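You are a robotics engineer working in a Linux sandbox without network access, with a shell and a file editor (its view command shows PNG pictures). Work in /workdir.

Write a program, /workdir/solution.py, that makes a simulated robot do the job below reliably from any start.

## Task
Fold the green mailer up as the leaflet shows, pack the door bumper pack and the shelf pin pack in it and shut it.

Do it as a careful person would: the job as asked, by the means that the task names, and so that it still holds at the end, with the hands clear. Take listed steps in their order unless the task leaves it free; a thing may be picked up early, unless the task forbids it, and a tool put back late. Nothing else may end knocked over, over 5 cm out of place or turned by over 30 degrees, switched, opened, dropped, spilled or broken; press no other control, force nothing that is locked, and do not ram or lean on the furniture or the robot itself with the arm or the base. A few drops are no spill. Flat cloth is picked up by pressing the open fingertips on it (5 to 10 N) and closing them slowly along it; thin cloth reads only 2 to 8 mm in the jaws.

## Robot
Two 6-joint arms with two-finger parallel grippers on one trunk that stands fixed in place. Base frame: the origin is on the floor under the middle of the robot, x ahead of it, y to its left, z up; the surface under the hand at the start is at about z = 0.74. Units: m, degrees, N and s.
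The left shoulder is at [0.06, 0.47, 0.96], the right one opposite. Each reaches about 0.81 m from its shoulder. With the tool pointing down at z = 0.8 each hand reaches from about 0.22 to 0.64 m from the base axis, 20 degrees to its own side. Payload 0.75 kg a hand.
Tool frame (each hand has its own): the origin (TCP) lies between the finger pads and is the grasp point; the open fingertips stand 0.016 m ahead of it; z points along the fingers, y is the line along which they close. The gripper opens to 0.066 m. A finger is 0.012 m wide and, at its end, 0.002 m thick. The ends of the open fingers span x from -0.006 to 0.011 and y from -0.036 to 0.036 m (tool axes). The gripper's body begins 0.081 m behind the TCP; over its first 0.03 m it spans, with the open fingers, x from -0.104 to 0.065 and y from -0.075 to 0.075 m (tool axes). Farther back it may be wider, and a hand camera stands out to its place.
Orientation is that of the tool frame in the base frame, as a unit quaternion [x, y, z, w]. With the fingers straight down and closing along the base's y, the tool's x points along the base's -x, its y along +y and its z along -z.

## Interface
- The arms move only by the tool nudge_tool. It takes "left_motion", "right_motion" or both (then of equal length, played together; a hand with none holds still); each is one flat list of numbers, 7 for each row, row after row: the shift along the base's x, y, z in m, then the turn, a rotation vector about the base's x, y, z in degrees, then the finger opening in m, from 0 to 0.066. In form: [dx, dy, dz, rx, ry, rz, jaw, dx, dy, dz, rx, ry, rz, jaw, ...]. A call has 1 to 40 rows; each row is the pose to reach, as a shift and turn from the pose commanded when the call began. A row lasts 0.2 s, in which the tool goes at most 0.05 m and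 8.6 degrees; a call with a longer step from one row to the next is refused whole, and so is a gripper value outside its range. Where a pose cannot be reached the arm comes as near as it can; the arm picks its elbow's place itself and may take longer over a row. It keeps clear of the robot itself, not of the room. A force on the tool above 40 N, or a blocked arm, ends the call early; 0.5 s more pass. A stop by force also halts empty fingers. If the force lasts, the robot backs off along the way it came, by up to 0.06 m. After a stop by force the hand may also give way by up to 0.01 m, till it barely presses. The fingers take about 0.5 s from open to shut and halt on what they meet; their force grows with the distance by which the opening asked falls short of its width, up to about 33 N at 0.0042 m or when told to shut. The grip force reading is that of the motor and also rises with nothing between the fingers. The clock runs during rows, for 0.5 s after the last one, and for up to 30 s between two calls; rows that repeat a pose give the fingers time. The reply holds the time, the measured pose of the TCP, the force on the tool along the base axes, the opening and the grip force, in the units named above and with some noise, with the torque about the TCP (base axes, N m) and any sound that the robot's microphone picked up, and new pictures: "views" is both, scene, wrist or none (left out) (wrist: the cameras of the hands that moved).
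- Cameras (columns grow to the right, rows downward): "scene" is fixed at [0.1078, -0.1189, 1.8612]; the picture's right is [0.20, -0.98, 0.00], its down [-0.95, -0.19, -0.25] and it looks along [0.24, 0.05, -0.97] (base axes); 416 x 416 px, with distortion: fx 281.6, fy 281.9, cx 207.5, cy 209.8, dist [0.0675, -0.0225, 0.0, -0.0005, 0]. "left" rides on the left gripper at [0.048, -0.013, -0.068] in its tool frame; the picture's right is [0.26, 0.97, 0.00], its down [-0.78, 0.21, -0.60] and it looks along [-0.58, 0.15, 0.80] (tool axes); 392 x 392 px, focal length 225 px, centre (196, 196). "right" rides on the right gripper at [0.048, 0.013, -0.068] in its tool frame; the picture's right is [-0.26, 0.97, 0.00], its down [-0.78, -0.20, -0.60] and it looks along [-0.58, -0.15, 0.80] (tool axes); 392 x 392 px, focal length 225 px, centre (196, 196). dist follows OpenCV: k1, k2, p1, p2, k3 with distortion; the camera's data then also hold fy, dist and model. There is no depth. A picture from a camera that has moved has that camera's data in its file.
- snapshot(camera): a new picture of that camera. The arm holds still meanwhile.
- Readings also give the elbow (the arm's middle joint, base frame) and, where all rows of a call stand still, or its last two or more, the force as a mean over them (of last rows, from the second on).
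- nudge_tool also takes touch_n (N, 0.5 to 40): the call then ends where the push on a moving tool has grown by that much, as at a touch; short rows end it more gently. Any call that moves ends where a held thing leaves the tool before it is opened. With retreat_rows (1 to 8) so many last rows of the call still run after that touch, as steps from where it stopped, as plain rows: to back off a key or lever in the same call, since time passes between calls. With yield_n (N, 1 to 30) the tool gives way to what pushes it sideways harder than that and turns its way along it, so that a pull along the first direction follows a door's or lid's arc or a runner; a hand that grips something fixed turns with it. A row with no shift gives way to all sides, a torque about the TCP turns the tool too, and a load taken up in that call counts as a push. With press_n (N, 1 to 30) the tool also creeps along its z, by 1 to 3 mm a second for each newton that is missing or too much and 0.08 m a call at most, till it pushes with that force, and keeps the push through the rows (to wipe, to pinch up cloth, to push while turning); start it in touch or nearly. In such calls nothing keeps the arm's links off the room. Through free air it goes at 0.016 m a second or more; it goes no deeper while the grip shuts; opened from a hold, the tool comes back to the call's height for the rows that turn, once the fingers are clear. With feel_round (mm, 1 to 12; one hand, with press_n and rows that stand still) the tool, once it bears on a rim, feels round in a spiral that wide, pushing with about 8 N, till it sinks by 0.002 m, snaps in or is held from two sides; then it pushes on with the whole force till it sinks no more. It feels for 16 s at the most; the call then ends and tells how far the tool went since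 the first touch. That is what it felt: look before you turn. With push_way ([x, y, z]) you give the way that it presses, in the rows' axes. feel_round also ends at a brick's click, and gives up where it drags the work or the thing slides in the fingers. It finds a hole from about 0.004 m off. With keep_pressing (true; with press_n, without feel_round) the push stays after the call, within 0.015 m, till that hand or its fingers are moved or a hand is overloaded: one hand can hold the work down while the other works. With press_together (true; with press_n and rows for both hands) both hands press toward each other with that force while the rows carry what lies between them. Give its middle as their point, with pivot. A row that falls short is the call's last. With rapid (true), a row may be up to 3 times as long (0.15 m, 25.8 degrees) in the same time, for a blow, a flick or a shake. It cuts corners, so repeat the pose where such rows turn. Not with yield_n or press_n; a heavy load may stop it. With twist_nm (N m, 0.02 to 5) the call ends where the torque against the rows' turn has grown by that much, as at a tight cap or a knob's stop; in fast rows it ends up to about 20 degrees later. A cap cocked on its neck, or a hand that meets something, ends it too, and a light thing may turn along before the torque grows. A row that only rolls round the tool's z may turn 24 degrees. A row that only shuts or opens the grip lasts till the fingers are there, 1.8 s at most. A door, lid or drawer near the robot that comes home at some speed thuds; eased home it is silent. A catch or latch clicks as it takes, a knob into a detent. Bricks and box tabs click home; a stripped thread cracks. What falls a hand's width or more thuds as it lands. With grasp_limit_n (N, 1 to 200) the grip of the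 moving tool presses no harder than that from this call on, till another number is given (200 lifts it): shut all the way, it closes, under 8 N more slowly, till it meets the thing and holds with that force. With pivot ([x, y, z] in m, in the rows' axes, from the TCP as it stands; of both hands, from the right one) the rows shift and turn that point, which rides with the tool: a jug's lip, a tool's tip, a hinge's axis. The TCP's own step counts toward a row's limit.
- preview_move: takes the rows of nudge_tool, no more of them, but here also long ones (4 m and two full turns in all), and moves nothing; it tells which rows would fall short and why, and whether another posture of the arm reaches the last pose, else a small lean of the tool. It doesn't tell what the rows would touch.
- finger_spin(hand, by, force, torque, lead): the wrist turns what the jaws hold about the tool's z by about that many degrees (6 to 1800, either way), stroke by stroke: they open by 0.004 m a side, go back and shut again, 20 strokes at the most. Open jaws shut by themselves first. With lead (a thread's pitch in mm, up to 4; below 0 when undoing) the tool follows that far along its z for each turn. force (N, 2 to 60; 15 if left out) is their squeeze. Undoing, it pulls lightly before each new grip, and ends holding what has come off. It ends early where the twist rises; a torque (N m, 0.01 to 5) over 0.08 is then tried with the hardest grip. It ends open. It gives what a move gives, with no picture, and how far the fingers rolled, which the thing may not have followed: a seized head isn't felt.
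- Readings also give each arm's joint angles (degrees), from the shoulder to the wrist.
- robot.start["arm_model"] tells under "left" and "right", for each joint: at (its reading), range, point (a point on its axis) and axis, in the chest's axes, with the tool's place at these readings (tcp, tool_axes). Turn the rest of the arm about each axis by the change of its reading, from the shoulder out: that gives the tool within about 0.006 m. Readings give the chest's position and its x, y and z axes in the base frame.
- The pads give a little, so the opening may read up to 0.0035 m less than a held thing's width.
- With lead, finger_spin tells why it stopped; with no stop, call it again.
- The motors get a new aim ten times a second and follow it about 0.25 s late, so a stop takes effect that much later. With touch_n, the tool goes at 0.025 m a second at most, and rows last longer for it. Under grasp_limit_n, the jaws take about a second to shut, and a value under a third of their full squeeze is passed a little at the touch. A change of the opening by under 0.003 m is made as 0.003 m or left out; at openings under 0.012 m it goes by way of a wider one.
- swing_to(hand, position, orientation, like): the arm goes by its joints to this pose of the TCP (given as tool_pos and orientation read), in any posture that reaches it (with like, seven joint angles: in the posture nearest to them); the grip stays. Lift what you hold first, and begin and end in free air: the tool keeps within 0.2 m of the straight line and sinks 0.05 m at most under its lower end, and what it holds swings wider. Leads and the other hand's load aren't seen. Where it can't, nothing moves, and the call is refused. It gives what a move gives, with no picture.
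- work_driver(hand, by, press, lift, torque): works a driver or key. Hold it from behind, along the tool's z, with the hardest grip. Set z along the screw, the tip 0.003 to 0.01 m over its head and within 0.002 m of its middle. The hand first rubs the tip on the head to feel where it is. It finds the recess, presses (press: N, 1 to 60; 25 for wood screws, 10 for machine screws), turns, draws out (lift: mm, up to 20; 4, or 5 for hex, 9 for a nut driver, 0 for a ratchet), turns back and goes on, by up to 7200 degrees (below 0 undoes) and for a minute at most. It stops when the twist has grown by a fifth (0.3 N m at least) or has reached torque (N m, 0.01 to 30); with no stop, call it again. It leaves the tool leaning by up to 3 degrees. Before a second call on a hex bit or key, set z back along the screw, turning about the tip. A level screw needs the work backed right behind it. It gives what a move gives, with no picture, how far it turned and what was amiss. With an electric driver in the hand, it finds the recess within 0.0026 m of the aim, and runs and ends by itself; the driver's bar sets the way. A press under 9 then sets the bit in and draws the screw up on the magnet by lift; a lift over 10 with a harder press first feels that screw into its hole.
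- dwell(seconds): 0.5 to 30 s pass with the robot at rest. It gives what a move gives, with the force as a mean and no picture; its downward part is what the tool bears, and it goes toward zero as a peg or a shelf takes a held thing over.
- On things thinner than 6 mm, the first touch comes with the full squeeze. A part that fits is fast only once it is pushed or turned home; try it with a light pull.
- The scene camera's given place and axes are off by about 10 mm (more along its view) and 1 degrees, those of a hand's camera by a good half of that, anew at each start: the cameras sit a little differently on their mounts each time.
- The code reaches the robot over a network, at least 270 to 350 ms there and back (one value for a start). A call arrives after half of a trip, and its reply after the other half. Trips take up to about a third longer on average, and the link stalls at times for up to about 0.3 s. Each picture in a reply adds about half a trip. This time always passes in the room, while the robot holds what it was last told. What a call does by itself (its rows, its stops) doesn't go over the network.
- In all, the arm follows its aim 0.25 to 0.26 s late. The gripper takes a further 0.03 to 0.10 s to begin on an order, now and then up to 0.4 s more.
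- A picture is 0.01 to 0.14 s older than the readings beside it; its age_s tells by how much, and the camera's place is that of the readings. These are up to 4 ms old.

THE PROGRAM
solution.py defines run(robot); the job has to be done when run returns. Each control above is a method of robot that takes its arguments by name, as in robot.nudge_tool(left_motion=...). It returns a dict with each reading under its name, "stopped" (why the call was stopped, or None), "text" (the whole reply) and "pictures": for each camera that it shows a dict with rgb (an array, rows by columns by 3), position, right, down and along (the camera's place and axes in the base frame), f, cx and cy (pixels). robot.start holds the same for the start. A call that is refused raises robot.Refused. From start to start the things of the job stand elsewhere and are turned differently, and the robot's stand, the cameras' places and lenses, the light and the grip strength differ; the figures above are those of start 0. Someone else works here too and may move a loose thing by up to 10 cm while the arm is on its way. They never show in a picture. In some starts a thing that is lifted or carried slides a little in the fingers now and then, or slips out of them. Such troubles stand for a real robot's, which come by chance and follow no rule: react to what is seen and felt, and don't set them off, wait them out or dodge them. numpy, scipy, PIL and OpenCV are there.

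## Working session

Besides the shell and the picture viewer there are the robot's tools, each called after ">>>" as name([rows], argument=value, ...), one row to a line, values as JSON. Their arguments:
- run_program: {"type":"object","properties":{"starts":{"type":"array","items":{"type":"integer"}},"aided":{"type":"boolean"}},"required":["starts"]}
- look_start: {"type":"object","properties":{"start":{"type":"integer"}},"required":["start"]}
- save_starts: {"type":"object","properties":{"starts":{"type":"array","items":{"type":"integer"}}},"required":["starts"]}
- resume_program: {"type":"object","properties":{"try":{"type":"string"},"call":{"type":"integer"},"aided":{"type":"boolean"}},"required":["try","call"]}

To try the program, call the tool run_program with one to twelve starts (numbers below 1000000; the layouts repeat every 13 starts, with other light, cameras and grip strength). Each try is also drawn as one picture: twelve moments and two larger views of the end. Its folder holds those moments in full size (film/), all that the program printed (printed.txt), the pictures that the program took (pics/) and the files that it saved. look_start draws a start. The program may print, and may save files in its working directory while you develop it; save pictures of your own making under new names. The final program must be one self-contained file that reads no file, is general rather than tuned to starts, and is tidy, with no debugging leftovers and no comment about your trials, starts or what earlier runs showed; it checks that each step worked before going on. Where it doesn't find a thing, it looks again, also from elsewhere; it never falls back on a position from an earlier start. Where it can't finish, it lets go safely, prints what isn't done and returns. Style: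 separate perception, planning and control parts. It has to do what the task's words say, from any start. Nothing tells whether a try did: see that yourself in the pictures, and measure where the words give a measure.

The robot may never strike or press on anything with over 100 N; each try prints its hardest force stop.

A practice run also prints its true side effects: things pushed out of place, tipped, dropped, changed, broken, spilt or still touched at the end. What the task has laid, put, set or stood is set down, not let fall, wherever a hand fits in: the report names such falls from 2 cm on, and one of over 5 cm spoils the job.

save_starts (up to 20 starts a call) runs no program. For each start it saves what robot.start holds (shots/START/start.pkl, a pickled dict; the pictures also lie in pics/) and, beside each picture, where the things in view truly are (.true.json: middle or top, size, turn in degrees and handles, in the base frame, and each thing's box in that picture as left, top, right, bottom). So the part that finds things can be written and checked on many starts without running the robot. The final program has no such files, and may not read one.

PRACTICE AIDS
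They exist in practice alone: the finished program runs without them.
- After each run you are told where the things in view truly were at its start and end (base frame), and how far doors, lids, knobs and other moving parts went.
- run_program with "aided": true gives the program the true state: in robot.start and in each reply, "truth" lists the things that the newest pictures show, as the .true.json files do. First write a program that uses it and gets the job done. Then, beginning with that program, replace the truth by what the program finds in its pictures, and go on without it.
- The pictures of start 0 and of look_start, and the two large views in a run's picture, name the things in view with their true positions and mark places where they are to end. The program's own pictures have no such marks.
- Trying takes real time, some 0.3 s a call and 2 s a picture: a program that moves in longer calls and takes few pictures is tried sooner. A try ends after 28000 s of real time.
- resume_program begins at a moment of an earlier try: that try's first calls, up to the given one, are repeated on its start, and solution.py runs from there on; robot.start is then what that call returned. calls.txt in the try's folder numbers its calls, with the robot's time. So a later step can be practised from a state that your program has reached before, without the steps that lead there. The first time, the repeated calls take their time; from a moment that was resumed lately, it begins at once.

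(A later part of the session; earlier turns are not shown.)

```bash
cd /workdir; cat src/e_plan.py
```

```text
# ======================================================================= planning

class Goal:
    """A point on a hand's way. What is left out stays as it was; `push` is the force to exert."""

    def __init__(self, tip=None, axes=None, jaw=None, push=None):
        self.tip, self.axes, self.jaw, self.push = tip, axes, jaw, push

    def shifted(self, shift):
        return Goal(self.tip + shift, self.axes, self.jaw, self.push)


WALL_PLACE, LID_PLACE = (412.0, 85.0, -78.0), (335.0, 35.0, -90.0)
BOX_PLACE, PACKING_PLACE = (361.0, 80.0, -91.0), (351.0, -8.0, -85.0)
PACK_OF = {'left': 'shelf pin pack', 'right': 'door bumper pack'}
PARKING = {'left': (340.0, 450.0), 'right': (360.0, -375.0)}
DOWN, GRASP_HEIGHT, GRASP_LEAN = tool_axes(-Z, -X), 5.0, 10.0
SURVEY = {
    'left': [(66, 4, 122, -52, 51, -31), (57, 6, 117, 15, 40, 42), (42, 5, 126, 72, 27, 18), (11, 21, 144, 114, 77, 1),
             (19, 49, 65, 65, 75, 110), (26, 50, 64, 48, 108, -18), (29, 55, 43, 18, 108, -58)],
    'right': [(81, 19, 113, -80, 61, -35), (31, 47, 65, 70, 72, 93), (24, 30, 113, 104, 61, 58), (53, 0, 126, 75, 24, 37),
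              (54, 19, 116, 49, 27, 16), (35, 52, 64, 57, 90, 21), (38, 54, 35, 13, 107, -68)]}
FRONT_HOLD, LID_HOLD, CRANK_HOLD = (-21, 28, -0.73, 0.27, -14), (30, 187, 0.35, -0.4, -100), (-14, 7, 0.09, -0.37, 54)
FLAP_HOLD = (200, -15, 0.4, 0, -90)
EAR_CAMERA = {'front': -30, 'back': -50}
OVERFOLD = {'front': (150, 89, 162), 'back': (153, 84, 160), 'front ear': (147, 90, 165), 'back ear': (150, 90, 165),
            'tuck': (122, 71, 140), 'wing': (155, 91, 172)}
ASIDE = {'left': (-45, -4, -0.05, -0.02, 86), 'right': (42, -1, 0.14, -0.07, 86)}
LOCK_HOLD = {'left': (-21, 4, -0.35, -0.04, 34), 'right': (25, 12, 0.31, -0.32, 130)}
WING_HOLD = {'left': (0, 33, 0, -0.37, 91), 'right': (31, 8, 0.28, -0.28, 112)}
CATCH_LEAN, SCOOP_LEAN, SCOOP_FORCE, HOLD_FORCE, DRAG_FORCE = 10.0, 24.0, 11.0, 25.0, 10.0
CLOSE, FAR = 210.0, 330.0
PACK_GRIP, FULL_GRIP = 12.0, 200.0
STIFFNESS, KEPT, TABLE_FRICTION = 0.035, 0.56, 0.72
CRANK = [(0, 0, 45, 0), (20, 3, 35, 5), (45, 5, 10, 12), (65, 0, -5, 15), (80, -12, -5, 18), (95, -22, -5, 20),
         (108, -30, 0, 22), (118, -36, 0, 24)]
SIDE_RISE = [(0, 0, 4, 36), (8, 12, 20, 36), (30, 24, 20, 30), (55, 40, 20, 24), (78, 56, 20, 24)]


def between(stages, count):
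    """Rows of numbers that run evenly through the stages, `count` rows to each."""
    stages = np.array(stages, float)
    return [a + share * (b - a) for a, b in zip(stages, stages[1:]) for share in np.arange(1, count + 1) / count]


def leaning(toward, lean, camera_side):
    """Fingers down, with the wrist leaning that way."""
    return tool_axes(-Z * cosd(lean) - toward * sind(lean), camera_side)


def by_finger(point, axes, jaw, side, push=None):
    """The goal that puts the tip of the finger on that side at the point."""
    return Goal(point - jaw / 2 * axes[:, 1] * np.sign(axes[:, 1] @ side), axes, jaw, push)


def outward(hand):
    return -SIDE[hand] * Y


def viewing(hand, target, toward, distance, camera_side=-X):
    """The open hand's camera looks at the target from that direction, past the fingertips."""
    ray = unit([-0.31, -0.08 * SIDE[hand], 0.95])
    axes = tool_axes(-toward, camera_side) @ tool_axes(ray, X).T
    return Goal(target + distance * unit(toward) - axes @ [48, 13 * SIDE[hand], -84], axes, OPEN, 0 * Z)


def overviews(mailer, hand, distance):
    """One camera looks from over the mailer and one from its front, each from its own side; the best poses first."""
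    x, y, _ = np.clip(mailer.at(45 * SIDE[hand]), (280, -130, 0), (440, 220, 0))
    return [viewing(hand, np.array([x, y, TABLE + 30]), Z + more * (0.42 * outward(hand) - (0.48 if hand == 'left' else 0.08) * X), distance)
            for more in (1, 1.3, 1.7, 2.2)]


def close_ups(hand, spot, distance):
    """Poses that look at a spot on the table from above, or else more from the shoulder's side."""
    return [viewing(hand, spot, Z + lean * unit((SHOULDER[hand] - spot) * (1, 1, 0)), distance) for lean in (0.25, 0, 0.5, 0.8, 1.2, -0.3)]


def search_spots(hand):
    return [np.array([x, 0, TABLE]) + y * outward(hand) for y in (330, 480, 170, 20) for x in (280, 450)]


def drag_route(mailer, place):
    """Places of the flat blank on its way: sideways first, so that the lid stays away from the table's back, and a
    little too far, as the fingers slip."""
    start = np.array([mailer.x, mailer.y, place[2] + wrap(mailer.yaw - place[2])])
    end = place + np.clip((place - start) * (0.15, 0.15, 0.5), (-12, -12, -10), (12, 12, 10))
    stages = [start, (min(start[0], end[0]), *end[1:]), end] if mailer.away(place) > 50 and end[0] > start[0] + 20 else [start, end]
    return [mailer] + [mailer.placed(*stage) for stage in between(stages, 6)]


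def drag_ways(route, hand):
    """Shut fingers ride on the flat side wall, best where they stay well within reach. They trail the wrist, lest
    friction dig them in."""
    ways = []
    for (out, trail), right in product(((0.35, 0.3), (0.4, 0.15), (0.45, 0)), (122, 150, 200)):
        choices = [[mailer.at(right * SIDE[hand], back, CARD) for mailer in route] for back in (0, 15, -15, 30, -30, 45, -45)]
        spots = min(choices, key=lambda way: max(45, *(abs(spot[0] - 365) for spot in way)))
        axes = tool_axes(-Z - out * outward(hand) - trail * X * max(unit(spots[-1] - spots[-2])[0], 0), -X)
        ways.append([Goal(spots[0], axes, 0)] + [Goal(end, axes, push=DRAG_FORCE * (TABLE_FRICTION * unit(end - start) - Z))
                                                 for start, end in zip(spots, spots[1:])])
    return ways


def wall_pinch(mailer, hand, jaw=None):
    """Fingers astride the standing front wall."""
    return Goal(mailer.frame('front').at(42, 22 * SIDE[hand]), leaning(SIDE[hand] * mailer.right, 8, SIDE[hand] * mailer.right), jaw)


def pack_grasps(pack, hand):
    """The ways to take a pack by its long sides, the easiest first; the later ones tilt away from the robot."""
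    long_side = about(Z, pack.yaw) @ X
    long_side = long_side * np.sign(long_side @ (0.6 * outward(hand) - X) + 1e-9)
    return [Goal(pack.foot + max(GRASP_HEIGHT, 2.5 + OPEN / 2 * sind(tilt)) * Z,
                 about(long_side * np.sign(long_side[1]), tilt) @ leaning(-way * long_side, GRASP_LEAN, way * long_side), OPEN)
            for tilt in (0, 6, 10, 14) for way in (1, -1)]


def holding(mailer, right, back, lean_right, lean_back, camera):
    """Shut fingers on the base; the camera is turned by that angle from the right toward the back."""
    return Goal(mailer.at(right, back, CARD), tool_axes(-mailer.way(lean_right, lean_back, 1),
                                                        mailer.way(cosd(camera), sind(camera))), 0)


def overfold(name, bent, angle):
    """How far to bend a crease so that it springs back to where it should stand; farther where it has been bent to
    `bent` before and stands at `angle` only."""
    first, rest, most = OVERFOLD[name.split(' ', 1)[-1]]
    if bent is None or angle < 0.35 * bent:
        return bent or first
    return min(bent + max(rest - angle, 0) / KEPT, most)


def crease_moment(name, angle):
    """What it takes, in N mm, to bend a fresh crease so far."""
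    return STIFFNESS * PANELS[name].width * np.sign(angle) * min(abs(angle), 0.43 * abs(angle) + 7)


class Scoop:
    """Raises the edge of a flap that lies on the table, so that the open hand's outer finger gets under it."""

    def __init__(self, mailer, name, along, camera_side):
        self.name, self.along, self.camera_side = name, along, camera_side
        self.length, flat = PANELS[name].outline[:, 0].max(), mailer.folded(dict.fromkeys(CREASES, 0))
        self.flap, self.edge = flat.frame(name), mailer.frame(name).at(self.length, along)
        self.gap = self.edge[2] - TABLE - CARD / 2

    def at(self, frame, beyond=0.0, off=-1.0, push=None, lean=SCOOP_LEAN, jaw=OPEN):
        """The fingertip so far beyond the edge of the flap, as it stands in that frame."""
        return by_finger(frame.at(self.length + beyond, self.along, off),
                         leaning(self.flap.out, lean, self.camera_side), jaw, self.flap.out, push)

    def start(self):
        return self.at(self.flap, 4, lean=CATCH_LEAN)

    def engage(self):
        """Slides over the table up to the edge, and presses against it."""
        return [self.at(self.flap, -1, push=-SCOOP_FORCE * self.flap.out - 3 * Z, lean=CATCH_LEAN)] + [Goal()] * 6

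    def lift(self):
        """Friction carries the edge up, quickly lest it creep off, till the crease takes a set; the finger lets go."""
        way = [self.at(self.flap.bent(angle), -1, push=-SCOOP_FORCE * self.flap.out + Z * angle / 25, lean=CATCH_LEAN + angle / 4)
               for angle in (0, 3, 10, 20, 31, 42, 45, 45, 45)]
        return way + [self.at(self.flap.bent(40), 8, push=0 * Z), self.start().shifted(20 * Z)]

    def under(self, lean):
        """Down to the table, and in under the raised edge."""
        return [self.at(self.flap, beyond, off, push, lean) for beyond, off, push in (
            (6, 8, 0 * Z), (4, 0, -Z), (-3, 0, -Z - 2 * self.flap.out))]

    def bending(self, frame, angle, depth, lean=SCOOP_LEAN, jaw=OPEN):
        """So deep under the flap, with the force that bends its crease so far."""
        return self.at(frame, -depth, -2, crease_moment(self.name, angle) / (self.length - depth) * frame.normal, lean, jaw)

    def overfolding(self, first, top):
        """The finger carries the flap round, while the other one draws in out of the holding hand's way."""
        return [self.bending(self.flap.bent(angle), angle, min(angle / 2.5, 16), jaw=np.interp(angle, [70, 110], [OPEN, 32]))
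                for angle in np.r_[first:top:7, top]]


def wing_pinch(mailer, hand, back, lid, wing, tilt, depth=13.0, off=0.0, jaw=None, push=None):
    """Fingers on a lid wing, pointing at its crease, with the mailer folded so."""
    frame = mailer.folded({'back': back, 'lid': lid, hand + ' wing': wing}).frame(hand + ' wing')
    return Goal(frame.at(depth, 198, off), tool_axes(frame.way(-cosd(tilt), -sind(tilt)), -frame.along), jaw, push)


def crank(mailer, hand, back, lid, wing, tilt):
    """The pinch on the wing, with the force that bends both creases and one that holds the base down."""
    force = (crease_moment('back', back) - crease_moment('lid', lid)) / PANELS['back'].outline[:, 0].max()
    push = mailer.frame('back', back).way(-np.interp(back, [30, 65, 85, 118, 135, 155], [0, 5, 14, 16, 10, 5.5]), 0, force)
    return wing_pinch(mailer, hand, back, lid, wing, tilt, push=push + 0.1 * SIDE[hand] * min(push[2], 0) * mailer.right)


def crank_stages(back, top):
    """Back wall, lid, wing and tilt of the hand, from the back wall's angle on up to `top`."""
    stages = np.array(CRANK + [(top, -36 - 0.8 * (top - 118), 0, 24)])
    return [[np.interp(angle, stages[:, 0], column) for column in stages.T] for angle in np.r_[back:top:4.0, top]]


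def wing_entry(mailer, hand, stage):
    """With one finger under the wing, the hand shuts on it."""
    return [wing_pinch(mailer, hand, *stage, off=max(jaw / 2 - 3, 0), jaw=jaw, push=0 * Z)
            for jaw in (66, 66, 58, 48, 36, 24, 12, 0, 0, 0)]


def under_wing(mailer, hand, stage):
    """One finger goes under the wing of a lid that is off the table."""
    wing, axes = mailer.frame(hand + ' wing'), wing_pinch(mailer, hand, *stage).axes
    return [by_finger(wing.at(out, 198, off), axes, OPEN, -wing.normal) for out, off in ((72, -7), (40, -5))]


def ear_push(mailer, hand, wall, angle, share):
    """Shut fingers behind an ear at that angle, with that share of the force that bends it so far."""
    name, end, side = '%s %s ear' % (hand, wall), 1 if wall == 'back' else -1, SIDE[hand]
    ear = mailer.frame(name, angle)
    up = mailer.way(side * np.interp(angle, [45, 150], [1.2, 0.8]), -end * np.interp(angle, [110, 155], [0, 0.22]), 1)
    return Goal(ear.at(47, 80 * end, -5), tool_axes(-up, mailer.way(side * cosd(EAR_CAMERA[wall]), sind(EAR_CAMERA[wall]))), 0,
                share * crease_moment(name, max(angle, 20)) / 47 * ear.normal)


def ear_way(mailer, hand, wall, top):
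    """Comes from outside, gets behind an ear and pushes it round to that angle."""
    first = min(mailer['%s %s ear' % (hand, wall)], 60) - 24
    way = [ear_push(mailer, hand, wall, angle, np.clip((angle - first - 24) / 30, 0, 1)) for angle in np.r_[first:top:9, top]]
    return [way[0].shifted(mailer.way(SIDE[hand] * 40, 0, 25) * (first < 0))] + way


def ear_press(mailer, hand, wall, share, force):
    """Shut fingers on an ear's top edge, that share of the way to where the ear stands square and its wall upright."""
    name = '%s %s ear' % (hand, wall)
    square = {wall: 93, name: min(mailer[name], 90 - 0.5 * max(mailer[name] - 95, 0))}
    ear = mailer.folded({crease: mailer[crease] + share * (angle - mailer[crease]) for crease, angle in square.items()}).frame(name)
    return Goal(ear.at(28, 123 if wall == 'back' else -123), leaning(outward(hand), 8, -outward(hand)), 0, -force * Z)


def side_folded(mailer, hand, outer, over):
    return mailer.folded(side_angles(hand, outer, over))


def straddle(mailer, hand, outer, over, radius, lean, jaw=None):
    """One fingertip on the inner side wall's outer face; the other, unless `jaw` is given, on the outer wall's."""
    folded = side_folded(mailer, hand, outer, over)
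    point, wall = folded.frame(hand + ' inner').at(radius, 0, -CARD / 2), folded.frame(hand + ' outer')
    out = SIDE[hand] * mailer.right
    axes = about(mailer.right, 7) @ leaning(out, lean, -mailer.back)
    if jaw is None:
        jaw = (CARD / 2 + (point - wall.origin) @ wall.normal) / abs(axes[:, 1] @ wall.normal)
    return by_finger(point, axes, jaw, -out, -np.interp(outer + over, [140, 180, 225, 240], [0, 3, 3, 0]) * Z)


def side_way(mailer, hand):
    """Raises a side wall from where it stands and turns its inner wall over into the box."""
    outer, over, last = mailer[hand + ' outer'] - 6, mailer.over(hand) - 6, (88, 156, 53, -3)
    if mailer.locked(hand):
        return [straddle(mailer, hand, 90, 175, 50, -3, 30)]
    if over > 55:
        stages = [(outer, over - 6, 42, 28 + 0.8 * (86 - outer)), (86, 105, 45, 22), (87, 148, 48, 2)]
        first = straddle(mailer, hand, *stages[0], OPEN)
        way = [first.shifted(-55 * first.axes[:, 2]), first]
    else:
        stages, rise = [(86, 92, 47, 28), (86, 105, 45, 22), (87, 148, 48, 2)], [(outer, over, 48, 28, 56)]
        way = [straddle(mailer, hand, *row) for row in rise + between(rise + [(76, 60, 48, 28, 56), (*stages[0], 62)], 7)]
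    return way + [straddle(mailer, hand, *row) for row in between(stages, 10) + between([stages[-1], last], 4)]


def side_squeeze(mailer, hand, start, height, lean):
    """From `start`, the fingers shut on the side wall at that height. Meanwhile they lean in, so that the inner one
    lifts the tabs along the base and does not jam them."""
    shut = straddle(mailer, hand, 90, 180, 48, -lean, 8)
    end, upright = np.r_[shut.tip[:2], height], straddle(mailer, hand, 90, 180, 48, 0, 8).axes
    return [Goal(start.tip + share * (end - start.tip), shut.axes, start.jaw + share * (8 - start.jaw), 0 * Z)
            for share in np.linspace(0.2, 1, 5)] + [Goal(end, jaw=0)] * 7 + [Goal(axes=upright)] * 3


def tuck_pinch(mailer, hand, angle, depth=22.0, jaw=None):
    """Fingers on the tuck flap from the side, so deep, with the flap at that angle."""
    tuck = mailer.frame('tuck', angle)
    return Goal(tuck.at(32, SIDE[hand] * (87 - depth)), tool_axes(-SIDE[hand] * tuck.along, tuck.out), jaw)


def wing_push(mailer, hand, angle, radius=45.0, play=0.0):
    """From the side: one fingertip on the outer face of a wing at that angle, the other behind the lid."""
    flat, wing = mailer.frame(hand + ' wing', 0), mailer.frame(hand + ' wing', angle)
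    point = wing.at(radius, 200, -CARD / 2)
    jaw = (point - flat.origin) @ flat.normal + CARD / 2 + np.interp(angle, [110, 134], [20, 0]) + play
    push = -flat.out * crease_moment(hand + ' wing', angle) / radius * max(sind(angle), 0) * (play == 0)
    return by_finger(point, tool_axes(flat.way(-1, 0, -np.interp(angle, [20, 120], [0.4, 0])), -flat.along), np.clip(jaw, 12, OPEN), flat.normal, push)


def corner_grip(mailer, hand, lid, tuck, play=0.0, out=0.0):
    """Fingers astride the crease between lid and tuck flap, always on the same two spots, so that they bend it by
    shutting. `play` takes the front finger off the flap, `out` takes both back from the crease."""
    folded, along = mailer.folded({'lid': lid, 'tuck': tuck}), SIDE[hand] * 60
    point = folded.frame('lid').at(85, along, -CARD / 2)
    across = folded.frame('tuck').at(32, along, -CARD / 2) - point
    up, tilt = np.cross(unit(across), mailer.right), np.interp(lid, [-40, 10, 40, 56], [72, 52, 32, 22])
    axes = tool_axes(-up * cosd(tilt) - SIDE[hand] * mailer.right * sind(tilt), SIDE[hand] * mailer.right)
    return by_finger(point + (6 * sind(tilt) + out) * up, axes, min(np.linalg.norm(across) + play, OPEN), -across)


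def lid_press(mailer, hand, lid):
    """One finger on the lid and the other in the air before it."""
    point = mailer.frame('lid', lid).at(85, SIDE[hand] * 60, -CARD / 2)
    up = mailer.way(0, -sind(10), cosd(10))
    axes = tool_axes(-up * cosd(22) - SIDE[hand] * mailer.right * sind(22), SIDE[hand] * mailer.right)
    return by_finger(point + 2 * up, axes, OPEN, mailer.back)


def wall_press(mailer):
    """Open fingers on the top edge of the front wall, leaning out of the lid's way."""
    return Goal(mailer.frame('front').at(64, 0, -0.5), leaning(-mailer.back, 17, mailer.back), 60)


def pack_place(mailer, hand):
    """The grasp on the hand's pack where that is to lie in the box."""
    return Goal(mailer.at(35 * SIDE[hand], 4, CARD + GRASP_HEIGHT), leaning(-mailer.back, GRASP_LEAN, mailer.back))


def pack_route(mailer, hand):
    """A pack stays low till it is beside the box; then it goes over the side wall, in front of the lid's wing."""
    place = pack_place(mailer, hand)
    return [place.shifted(mailer.way(right * SIDE[hand], back, up))
            for right, back, up in ((165, -20, 20), (135, -26, 84), (0, -26, 84), (0, 0, 76))]


def in_box(mailer, pack):
    """Whether the pack lies on the base, out of the way of the wings and the tuck flap."""
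    corners = pack.corners() - mailer.at()
    return np.abs(corners @ mailer.right).max() < 86 and -54 < (corners @ mailer.back).min() and (corners @ mailer.back).max() < 68
```

```bash
cd /workdir; cat src/f_ctl.py
```

```text
# ======================================================================= control

class Servo:
    """Aims one soft arm: learns its joints' friction, its sag and the offset of its command."""

    GIVE = np.radians([0.58, 0.225, 0.19, 0.68, 0.42, 3.0]) / 1000

    def __init__(self, hand, reply):
        self.hand, self.calibration = hand, Calibration(hand)
        self.model = np.r_[np.radians([0.17, 0.72, 0.43, 0.25, 0.2, 0.2]), np.ones(6), np.zeros(6)]
        self.doubt = np.diag(np.r_[np.radians([0.05, 0.15, 0.1, 0.08, 0.05, 0.05]), np.full(6, 0.2),
                                   np.zeros(6)] ** 2)
        self.jaw = OPEN
        self.read(reply)
        self.restart(self.q - weight_sag(hand, self.q))

    def read(self, reply):
        self.q = read_joints(reply, self.hand)
        self.force = np.array(reply[self.hand + '_wrist_force'])
        self.opening = 1000 * reply[self.hand + '_opening']

    def restart(self, commanded):
        """Starts afresh from the readings, with the commanded joint angles known only roughly."""
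        self.aim, self.way, self.push = self.q, np.zeros(6), np.zeros(3)
        self.command = forward(self.hand, commanded)
        self.model[12:] = self.doubt[12:] = self.doubt[:, 12:] = 0
        self.doubt[12:, 12:] = np.diag(np.r_[8, 8, 10, np.radians([1.5] * 3)] ** 2)

    def now(self):
        return self.calibration.tip(self.q)

    def aimed(self):
        return self.calibration.tip(self.aim)

    def miss(self):
        return self.now()[0] - self.aimed()[0]

    def _drift(self, q, way):
        """Linear map from the model to how far the joints come to rest off their command."""
        tcp, axes = forward(self.hand, q)
        slope = jacobian(self.hand, q, tcp)
        slope[3:] = axes.T @ slope[3:]
        return np.c_[-np.diag(way), np.diag(weight_sag(self.hand, q)), np.linalg.inv(slope)]

    def row(self, q, way, push):
        """The command that brings the joints to q, moving that way and pushing so."""
        tcp, axes = forward(self.hand, q)
        load = self.GIVE * (push @ jacobian(self.hand, q, tcp + TCP_TO_TIP * axes[:, 2])[:3])
        tcp, axes = forward(self.hand, q + load - self._drift(q, way)[:, :12] @ self.model[:12])
        return tcp - self.model[12:15], axes @ turn(-self.model[15:])

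    def rows(self, path):
        """Commands for a path of (joints, jaw, push). Each joint's friction is made up for, but not while the hand
        pushes on the spot: there the joints would creep on."""
        way, mark, last, rows = self.way, self.aim, self.aim, []
        for q, jaw, push in path:
            moves = np.abs(q - mark) > np.radians(0.04)
            way, mark = np.where(moves, np.sign(q - mark), way), np.where(moves, q, mark)
            if push.any() and np.abs(q - last).max() < 1e-5:
                way = np.zeros(6)
            rows.append((self.row(q, way, push), q, way, jaw, push))
            last = q
        return rows

    def learn(self, before):
        """Kalman update after a move through free air."""
        travel = np.abs(self.q - before)
        self.doubt[12:, 12:] += np.diag(np.r_[[1.0] * 3, np.radians([0.3] * 3)] ** 2) * min(travel.sum(), 1)
        slope = self._drift(self.q, self.way)
        noise = np.radians([0.11, 0.12, 0.15, 0.3, 0.15, 0.3]) + self.model[:6] * (travel < np.radians(0.08))
        gain = self.doubt @ slope.T @ np.linalg.inv(slope @ self.doubt @ slope.T + np.diag(noise ** 2))
        self.model = self.model + gain @ (self.q - self.aim)
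        self.doubt = self.doubt - gain @ slope @ self.doubt
        self.aim = self.q


class Hands:
    """Moves both hands along ways of goals."""

    def __init__(self, robot):
        self.robot, self.reply, self.clicks = robot, robot.start, 0
        self.servo = {hand: Servo(hand, robot.start) for hand in HANDS}

    def __getitem__(self, hand):
        return self.servo[hand]

    def path(self, hand, goals, step, by_joints):
        """Cuts a way into rows of (joints, jaw, push)."""
        servo = self.servo[hand]
        (tip, axes), q, jaw, push, path = servo.aimed(), servo.aim, servo.jaw, servo.push, []
        for goal in goals:
            end = tip if goal.tip is None else goal.tip
            end_axes = axes if goal.axes is None else goal.axes
            end_push = push if goal.push is None else np.asarray(goal.push, float)
            jaw = jaw if goal.jaw is None else goal.jaw
            end_q, spin = servo.calibration.joints_for(end, end_axes), turn_between(axes, end_axes)
            if end_q is None:
                raise Trouble('the %s hand cannot reach %s' % (hand, np.round(end)))
            swing = np.abs(end_q - q) @ [1, 1, 1, 0.5, 1, 0.5] if by_joints else np.linalg.norm(spin)
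            count = max(1, int(np.ceil(max(np.linalg.norm(end - tip) / step, np.degrees(swing) / 5,
                                           np.linalg.norm(end_push - push) / 4) - 1e-6)))
            for share in np.arange(1, count + 1) / count:
                between = q + share * (end_q - q) if by_joints else servo.calibration.joints_for(
                    tip + share * (end - tip), turn(share * spin) @ axes)
                if between is None:
                    raise Trouble('the %s hand cannot get to %s' % (hand, np.round(end)))
                path.append((between, jaw, push + share * (end_push - push)))
            tip, axes, q, push = end, end_axes, end_q, end_push
        return path

    def move(self, ways, step=5.0, free=False, by_joints=False, **options):
        """Plays the ways (hand: goals). Moves through free air end gently and are learnt from."""
        paths = {hand: self.path(hand, goals, step, by_joints) for hand, goals in ways.items()}
        before = {hand: self.servo[hand].q for hand in paths}
        for hand, path in paths.items():
            if free:
                start, (end, jaw, push) = path[-2][0] if len(path) > 1 else self.servo[hand].aim, path[-1]
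                path[-1:] = [(end + share * (start - end), jaw, push) for share in (0.45, 0.15, 0)]
        self._follow(paths, options)
        for hand in paths if free else ():
            self.servo[hand].learn(before[hand])
        return self.reply

    def reachable(self, hand, choices, above=0.0):
        """The first of the goals, or ways, that the hand reaches with some room to spare, also from so far above."""
        for choice in choices:
            postures = [self.servo[hand].calibration.joints_for(goal.tip + shift, goal.axes) for goal in np.ravel(choice)
                        for shift in (0, above * Z, 12 * unit((goal.tip - SHOULDER[hand]) * (1, 1, 0)))]
            if all(q is not None and shelf_gap(hand, q) > 22 for q in postures):
                return choice
        raise Trouble('the %s hand cannot reach %s' % (hand, np.round(np.ravel(choices[0])[0].tip)))

    def travel(self, goals):
        """By the joints, through free air, to one goal for each hand."""
        self.move({hand: [goal] for hand, goal in goals.items()}, 30, free=True, by_joints=True)

    def withdraw(self, hands, way=60 * Z, **options):
        """Stops pushing and backs off."""
        self.move({hand: [Goal(push=0 * Z), Goal(self.servo[hand].aimed()[0] + way)] for hand in hands}, 20,
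                  free=True, **options)

    def approach(self, goals, above=100.0, gap=6.0):
        """Comes down to just over the goals."""
        self.travel({hand: goal.shifted(above * Z) for hand, goal in goals.items()})
        for height, step in ((gap + 18, 25), (gap, 7)):
            self.move({hand: [goal.shifted(height * Z)] for hand, goal in goals.items()}, step, free=True)

    def press(self, goals, force, above=100.0):
        """Comes down on the goals and bears on them with that force."""
        self.approach(goals, above)
        self.move({hand: [goal, Goal(push=-force * Z)] for hand, goal in goals.items()}, 4)
        if max(abs(self.servo[hand].miss()[2]) for hand in goals) > 12:
            raise Trouble('a finger does not bear where it should')

    def back_off(self, hand, opening, grip):
        """After a mishap: stops pushing, sets the fingers, and leaves backward and upward as far as it reaches."""
        servo = self.servo[hand]
        tip, axes = servo.now()
        back = tip - axes[:, 2] * np.clip(TABLE + 200 - tip[2], 0, 70)
        for goal in (Goal(tip, axes, servo.jaw, 0 * Z), Goal(jaw=opening), Goal(back),
                     *(Goal(np.r_[back[:2], height]) for height in TABLE + np.array([110, 150, 190]) if height > back[2])):
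            with suppress(Trouble):
                self.move({hand: [goal, Goal(), Goal()]}, 15, free=goal.jaw is None, grasp_limit_n=grip)

    def insist(self, hand, times=2):
        """Where the card resists more or less than was reckoned, moves the aim on by what the hand falls short."""
        servo = self.servo[hand]
        goal = servo.aimed()[0]
        for _ in range(times):
            self.move({hand: [Goal(servo.aimed()[0] + 0.8 * (goal - servo.now()[0]))] + [Goal()] * 5})

    def dwell(self, seconds):
        self.reply = self.robot.dwell(seconds=seconds)
        for servo in self.servo.values():
            servo.read(self.reply)

    def view(self, hand):
        return View(self.robot.snapshot(camera=hand)['pictures'][hand], hand, self.servo[hand].q)

    def scene(self):
        return View(self.robot.snapshot(camera='scene')['pictures']['scene'])

    def calibrations(self):
        return {hand: servo.calibration for hand, servo in self.servo.items()}

    def _follow(self, paths, options, tries=3):
        """Plays the paths. A stop for which no moving hand's force is to blame slackens both hands: they take up
        their loads again and go on."""
        holds = {hand: (servo.aim, servo.jaw, servo.push) for hand, servo in self.servo.items()
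                 if hand not in paths and servo.push.any()}
        rows = {hand: self.servo[hand].rows(path) for hand, path in paths.items()}
        length = max(map(len, rows.values()))
        for first in range(0, length, 40):
            last = min(first + 40, length)
            why = self._play({hand: [part[min(i, len(part) - 1)] for i in range(first, last)]
                              for hand, part in rows.items()}, options if last == length else {})
            if why:
                break
        else:
            return
        stop = re.search(r'row (\d+) \((\w+) hand\)', why)
        if not (tries and stop and ('left the tool' in why or stop[2] in holds)):
            raise Trouble('a move was cut short: %s' % why)
        if holds:
            self._follow({hand: [(q, jaw, share * push) for share in (0.2, 0.4, 0.6, 0.8, 0.9)]
                          for hand, (q, jaw, push) in holds.items()}, {}, 0)
        done = max(first + int(stop[1]) - 2, 0)
        self._follow({hand: path[min(done, len(path) - 1):] for hand, path in paths.items()}, options, tries - 1)

    def _play(self, rows, options):
        """One call of the robot. Gives the reason if it ended early."""
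        motions = {}
        for hand, part in rows.items():
            tcp, axes = self.servo[hand].command
            motions[hand + '_motion'] = [float(value) for (end, end_axes), _, _, jaw, _ in part for value in np.r_[
                (end - tcp) / 1000, np.degrees(turn_between(axes, end_axes)), jaw / 1000]]
        try:
            self.reply = self.robot.nudge_tool(**motions, **options)
        except self.robot.Refused as refusal:
            raise Trouble('a move was refused: %s' % refusal)
        for hand, part in rows.items():
            servo = self.servo[hand]
            servo.command, servo.aim, servo.way, servo.jaw, servo.push = part[-1]
        self.clicks += self.reply.get('heard', '').count('click')
        why = self.reply['stopped'] or 'out of reach' * ('out of reach' in self.reply['text'])
        for hand, servo in self.servo.items():
            servo.read(self.reply)
            if self.reply['stopped']:
                servo.restart(servo.q)
            elif why and hand in rows:
                servo.restart(servo.q - weight_sag(hand, servo.q))
        return why
```

```bash
cd /workdir; sed -n 1,270p src/g_job.py
```

```text
# ======================================================================= the job

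class Job:
    """Goes through the leaflet's steps; each is done, looked at, and done again where it has not worked."""

    def __init__(self, robot):
        self.hands, self.mailer, self.packs = Hands(robot), None, dict.fromkeys(HANDS)
        self.unhidden, self.bent, self.clicks, self.laden = dict.fromkeys(HANDS, 1), {}, dict.fromkeys(HANDS, 0), None

    def steps(self):
        return [('find the mailer', self.survey), ('clear the packs away', self.park_packs),
                ('bring the blank within reach', self.place_blank), ('fold the front wall', self.front_wall),
                ('fold the back wall', self.back_wall), ('fold the ears in', self.ears),
                ('fold the outer side walls', self.outer_walls), ('lock the right side wall', lambda: self.side('right')),
                ('lock the left side wall', lambda: self.side('left')), ('fold the tuck flap', self.tuck),
                ('fold the wings', self.wings), ('put the packs in', self.pack), ('shut the lid', self.shut)]

    def achieve(self, done, act, *parts, tries=4):
        """Acts and looks, at those parts above all, until it is done."""
        for _ in range(tries):
            if done():
                return
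            try:
                act()
            except Trouble as trouble:
                print('Backing off, as', trouble)
                self.let_go()
            self.look(*parts)
        if not done():
            raise Trouble('it did not work in %d tries' % tries)

    def let_go(self):
        """Frees both hands; a pack is set down first."""
        hands = self.hands
        for hand in sorted(HANDS, key=lambda hand: hands[hand].push[2] < -15):
            laden = hand == self.laden
            hands.back_off(hand, 0 if laden or hands[hand].opening < 1 else OPEN, PACK_GRIP if laden else FULL_GRIP)
        if self.laden:
            self.set_aside(self.laden)

    # ------------------------------------------------------------------- looking

    def view(self, hand):
        view = self.hands.view(hand)
        view.clear *= self.unhidden[hand]
        return view

    def views_from(self, goals):
        self.hands.travel(goals)
        return [self.view(hand) for hand in goals]

    def survey(self):
        """Looks at the flat blank from many sides, which also tells how arms and cameras truly stand."""
        hands = self.hands
        for height in (990, 1030, 960):
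            views = self.views_from({hand: Goal(np.array([340, 40, height]) + 240 * outward(hand), DOWN, OPEN) for hand in HANDS})
            for poses in zip(*(SURVEY[hand] for hand in HANDS)):
                views += self.views_from({hand: Goal(*hands[hand].calibration.tip(np.radians(q))) for hand, q in zip(HANDS, poses)})
            self.unhidden = {hand: beside_fingers([view for view in views if view.hand == hand]) for hand in HANDS}
            for view in views:
                view.clear *= self.unhidden[view.hand]
            rough = find_blank(views, hands.calibrations())
            if rough is None:
                continue
            calibrations, self.mailer, self.scatter = calibrate(views[2:], rough)
            if (self.scatter > 8).sum() <= 2:
                for hand in HANDS:
                    hands[hand].calibration = calibrations[hand]
                    self.packs[hand] = find_pack(PACK_OF[hand], views, calibrations)
                return self.look()
        raise Trouble('the flat blank is not to be made out')

    def look(self, *parts):
        """Both hands go up and see how the mailer lies; those parts may stand in any way."""
        calibrations, choices = self.hands.calibrations(), [shapes(part) for part in parts]
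        for distance, tolerated in ((360, 0.2), (385, 0.2), (420, 0.28), (360, 0.35)):
            views = self.views_from({hand: self.hands.reachable(hand, overviews(self.mailer, hand, distance)) for hand in HANDS})
            seen = track(views, calibrations, self.mailer, choices)
            if seen[1] > 0.2:
                seen = min(seen, track(views, calibrations, search(views, calibrations, self.mailer), choices), key=lambda fit: fit[1])
            if seen[1] < tolerated:
                shift, self.mailer = self.mailer.away(seen[0].place), seen[0]
                if shift < 50:
                    return
            elif distance == 385:
                choices += [shapes(part) for part in ('back', 'front') if part not in parts and not self.mailer.fixed(part)]
        raise Trouble('the mailer is not to be made out')

    def glance(self, hand, flap):
        """A look at a flap on the table, with that hand's camera from where it is."""
        mailer, misfit = track([self.view(hand)], self.hands.calibrations(), self.mailer,
                               [[{flap: angle} for angle in (0, 10, 20, 30)]], 3)
        if misfit > 0.4 or self.mailer.away(mailer.place) > 15:
            raise Trouble('the mailer is not where it was')
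        self.mailer = mailer

    def seek_pack(self, hand):
        """Looks closely at the hand's pack: at its last place, wherever a camera glimpses it, or all over the table."""
        hands, name = self.hands, PACK_OF[hand]
        last = self.packs[hand].foot if self.packs[hand] else glimpse(name, [hands.scene()])
        for spot, distance in [(last, CLOSE)] * (last is not None) + [(spot, FAR) for spot in search_spots(hand)]:
            for _ in range(4):
                away = self.mailer.away(spot)
                views = self.views_from({hand: hands.reachable(hand, close_ups(hand, spot, FAR if away < 200 else distance))})
                pack = find_pack(name, views, hands.calibrations(), TABLE + CARD * (away < 90))
                if pack and distance == CLOSE and np.linalg.norm(pack.foot - spot) < 45:
                    self.packs[hand] = pack
                    return pack
                spot, distance = pack.foot if pack else glimpse(name, views + [hands.scene()]), CLOSE
                if spot is None:
                    break
        raise Trouble('the %s is not to be seen' % name)

    # ------------------------------------------------------------------- the packs

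    def pick_up(self, hand):
        """Takes the hand's pack by its long sides and lifts it a little."""
        hands = self.hands
        grasp = hands.reachable(hand, pack_grasps(self.seek_pack(hand), hand), 70)
        hands.approach({hand: grasp}, 70, 18)
        hands.move({hand: [grasp]}, 6, free=True)
        hands.move({hand: [Goal(jaw=0)] + [Goal()] * 5}, grasp_limit_n=PACK_GRIP)
        self.laden = hand
        self.check_hold(hand)
        hands.move({hand: [Goal(grasp.tip + 16 * Z)]}, 8)

    def check_hold(self, hand):
        if abs(self.hands[hand].opening + 1 - Pack.SIZES[PACK_OF[hand]][1]) > 5:
            self.laden = None
            raise Trouble('the %s is not between the fingers' % PACK_OF[hand])

    def put_down(self, hand, goal, play):
        """Lowers the pack to the goal, opens by `play` and goes up."""
        hands = self.hands
        hands.move({hand: [goal.shifted(8 * Z)]}, 15, free=True)
        self.check_hold(hand)
        hands.move({hand: [goal, Goal(), Goal(jaw=min(hands[hand].opening + play, OPEN)), Goal(), Goal()]}, 3)
        self.laden = None
        hands.withdraw([hand], 115 * Z, grasp_limit_n=FULL_GRIP)

    def set_aside(self, hand):
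        """Takes the pack to its place at the side of the table."""
        hands, goal = self.hands, Goal(np.r_[PARKING[hand], TABLE + GRASP_HEIGHT], leaning(X, GRASP_LEAN, -X))
        hands.travel({hand: goal.shifted((hands[hand].aimed()[0] - goal.tip) * Z)})
        self.put_down(hand, goal, 20)
        self.packs[hand] = Pack(PACK_OF[hand], *PARKING[hand], 0)

    def park_packs(self):
        """Makes room for the blank's side flaps and for the hands."""
        for hand in HANDS:
            def clear():
                pack = self.packs[hand] or self.seek_pack(hand)
                return ((pack.corners()[:, :2] - PARKING[hand]) @ outward(hand)[:2]).min() > -65

            def park():
                self.pick_up(hand)
                self.set_aside(hand)
            self.achieve(clear, park, tries=6)

    def pack(self):
        hands = self.hands
        for hand in HANDS:
            def packed():
                pack = find_pack(PACK_OF[hand], [self.view(side) for side in HANDS], hands.calibrations(), TABLE + CARD)
                if pack and self.mailer.away(pack.foot) < 100:
                    self.packs[hand] = pack
                return pack is not None and in_box(self.mailer, pack)

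            def put_in():
                self.bring_to(PACKING_PLACE, 15)
                self.pick_up(hand)
                place, tip = pack_place(self.mailer, hand), hands[hand].aimed()[0]
                if self.mailer.away(tip) > 100:
                    beside, *over = pack_route(self.mailer, hand)
                    hands.travel({hand: beside})
                    self.check_hold(hand)
                    hands.move({hand: over}, 20, free=True)
                self.put_down(hand, place, 9)
            self.achieve(packed, put_in, tries=6)

    # ------------------------------------------------------------------- moving the mailer

    def bring_to(self, place, slack):
        """Sees to it that the mailer lies within `slack` of that place."""
        move = self.drag if self.mailer['front'] < 60 else self.carry
        self.achieve(lambda: self.mailer.off(place) < slack, lambda: move(place), tries=6)

    def drag(self, place):
        """Slides the flat blank under two fingertips."""
        hands, route = self.hands, drag_route(self.mailer, place)
        ways = {hand: hands.reachable(hand, drag_ways(route, hand), 100) for hand in HANDS}
        hands.press({hand: way[0] for hand, way in ways.items()}, DRAG_FORCE)
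        self.mailer = self.mailer.placed(*place)
        hands.move(ways, 12)
        hands.move({hand: [way[-1].shifted(-0.7 * hands[hand].miss() * (1, 1, 0))] for hand, way in ways.items()})
        hands.withdraw(HANDS, 100 * Z)

    def carry(self, place):
        """Takes the mailer by its front wall, which is lifted a little."""
        hands, mailer = self.hands, self.mailer
        hand = 'left' if mailer.y + place[1] > -20 else 'right'
        hands.approach({hand: wall_pinch(mailer, hand, 30)}, 80, 0)
        hands.move({hand: [Goal(jaw=0)] + [Goal()] * 3})
        self.check_pinch(hand)
        offset = (hands[hand].now()[0] - wall_pinch(mailer, hand).tip) * (0, 0, 1)
        self.mailer = mailer.placed(*place)
        hands.move({hand: [wall_pinch(mailer, hand).shifted(offset + 5 * Z), wall_pinch(self.mailer, hand).shifted(offset + 5 * Z)]}, 12, free=True)
        hands.move({hand: [wall_pinch(self.mailer, hand).shifted(offset + Z), Goal(), Goal(jaw=24), Goal(), Goal()]})
        hands.withdraw([hand], 90 * Z)

    def place_blank(self):
        self.bring_to(WALL_PLACE, 14)

    # ------------------------------------------------------------------- folding

    def hold(self, hand, pose, above=100.0):
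        self.hands.press({hand: holding(self.mailer, *pose)}, HOLD_FORCE, above)

    def check_pinch(self, hand):
        if not 0.8 < self.hands[hand].opening < 6:
            raise Trouble('the card is not between the fingers')

    def top(self, name):
        return overfold(name, self.bent.get(name), self.mailer[name])

    def scoop(self, hand, holder, *flap):
        """With the other hand holding the card in line, raises a flap's edge off the table."""
        hands = self.hands
        self.hold(OTHER[hand], holder)
        hands.approach({hand: Scoop(self.mailer, *flap).start()}, 90, 20)
        for _ in range(6):
            self.glance(hand, flap[0])
            scoop = Scoop(self.mailer, *flap)
            if scoop.gap > 7:
                return scoop
            hands.move({hand: [scoop.start().shifted(5 * Z)]}, 7, free=True)
            hands.move({hand: [scoop.start(), Goal(push=-3 * Z), Goal()]}, 2)
            hands.move({hand: scoop.engage(), OTHER[hand]: [Goal(push=6 * scoop.flap.out - HOLD_FORCE * Z)]}, 1.5)
            hands.move({hand: scoop.lift()}, 14)
            hands.move({OTHER[hand]: [Goal(push=-HOLD_FORCE * Z)]})
        raise Trouble('the %s does not come off the table' % flap[0])

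    def front_wall(self):
        self.achieve(lambda: self.mailer['front'] > 80, self.raise_front, 'front', 'left front ear', 'right front ear')

    def raise_front(self):
        hands, top, angle = self.hands, self.top('front'), self.mailer['front']
        self.bring_to(WALL_PLACE, 16)
        flap = ('front', 30, self.mailer.right)
        if angle < 35:
            scoop = self.scoop('right', FRONT_HOLD, *flap)
            way = scoop.under(SCOOP_LEAN) + scoop.overfolding(10, top)
        else:
            self.hold('left', FRONT_HOLD)
            scoop = Scoop(self.mailer, *flap)
            way = scoop.overfolding(angle - 15, top)
            hands.approach({'right': Goal(way[0].tip, way[0].axes, way[0].jaw)}, 90)
        hands.move({'right': way}, 7)
        hands.insist('right')
        hands.dwell(5)
        self.bent['front'] = top
        self.note('held', 'right')
        back = scoop.overfolding(70, top)
        hands.move({'right': [Goal(back[-4].tip), Goal(back[0].tip, push=0 * Z), Goal(back[0].tip + 12 * scoop.flap.out)]}, 10)
        hands.withdraw(HANDS, 80 * Z)
        self.mailer = self.mailer.folded({'front': 88, 'left front ear': -26, 'right front ear': -26})

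    def back_wall(self):
        self.achieve(lambda: self.mailer['back'] > 73 and self.mailer['lid'] < -20, self.raise_back,
                     'back', 'left back ear', 'right back ear')
```

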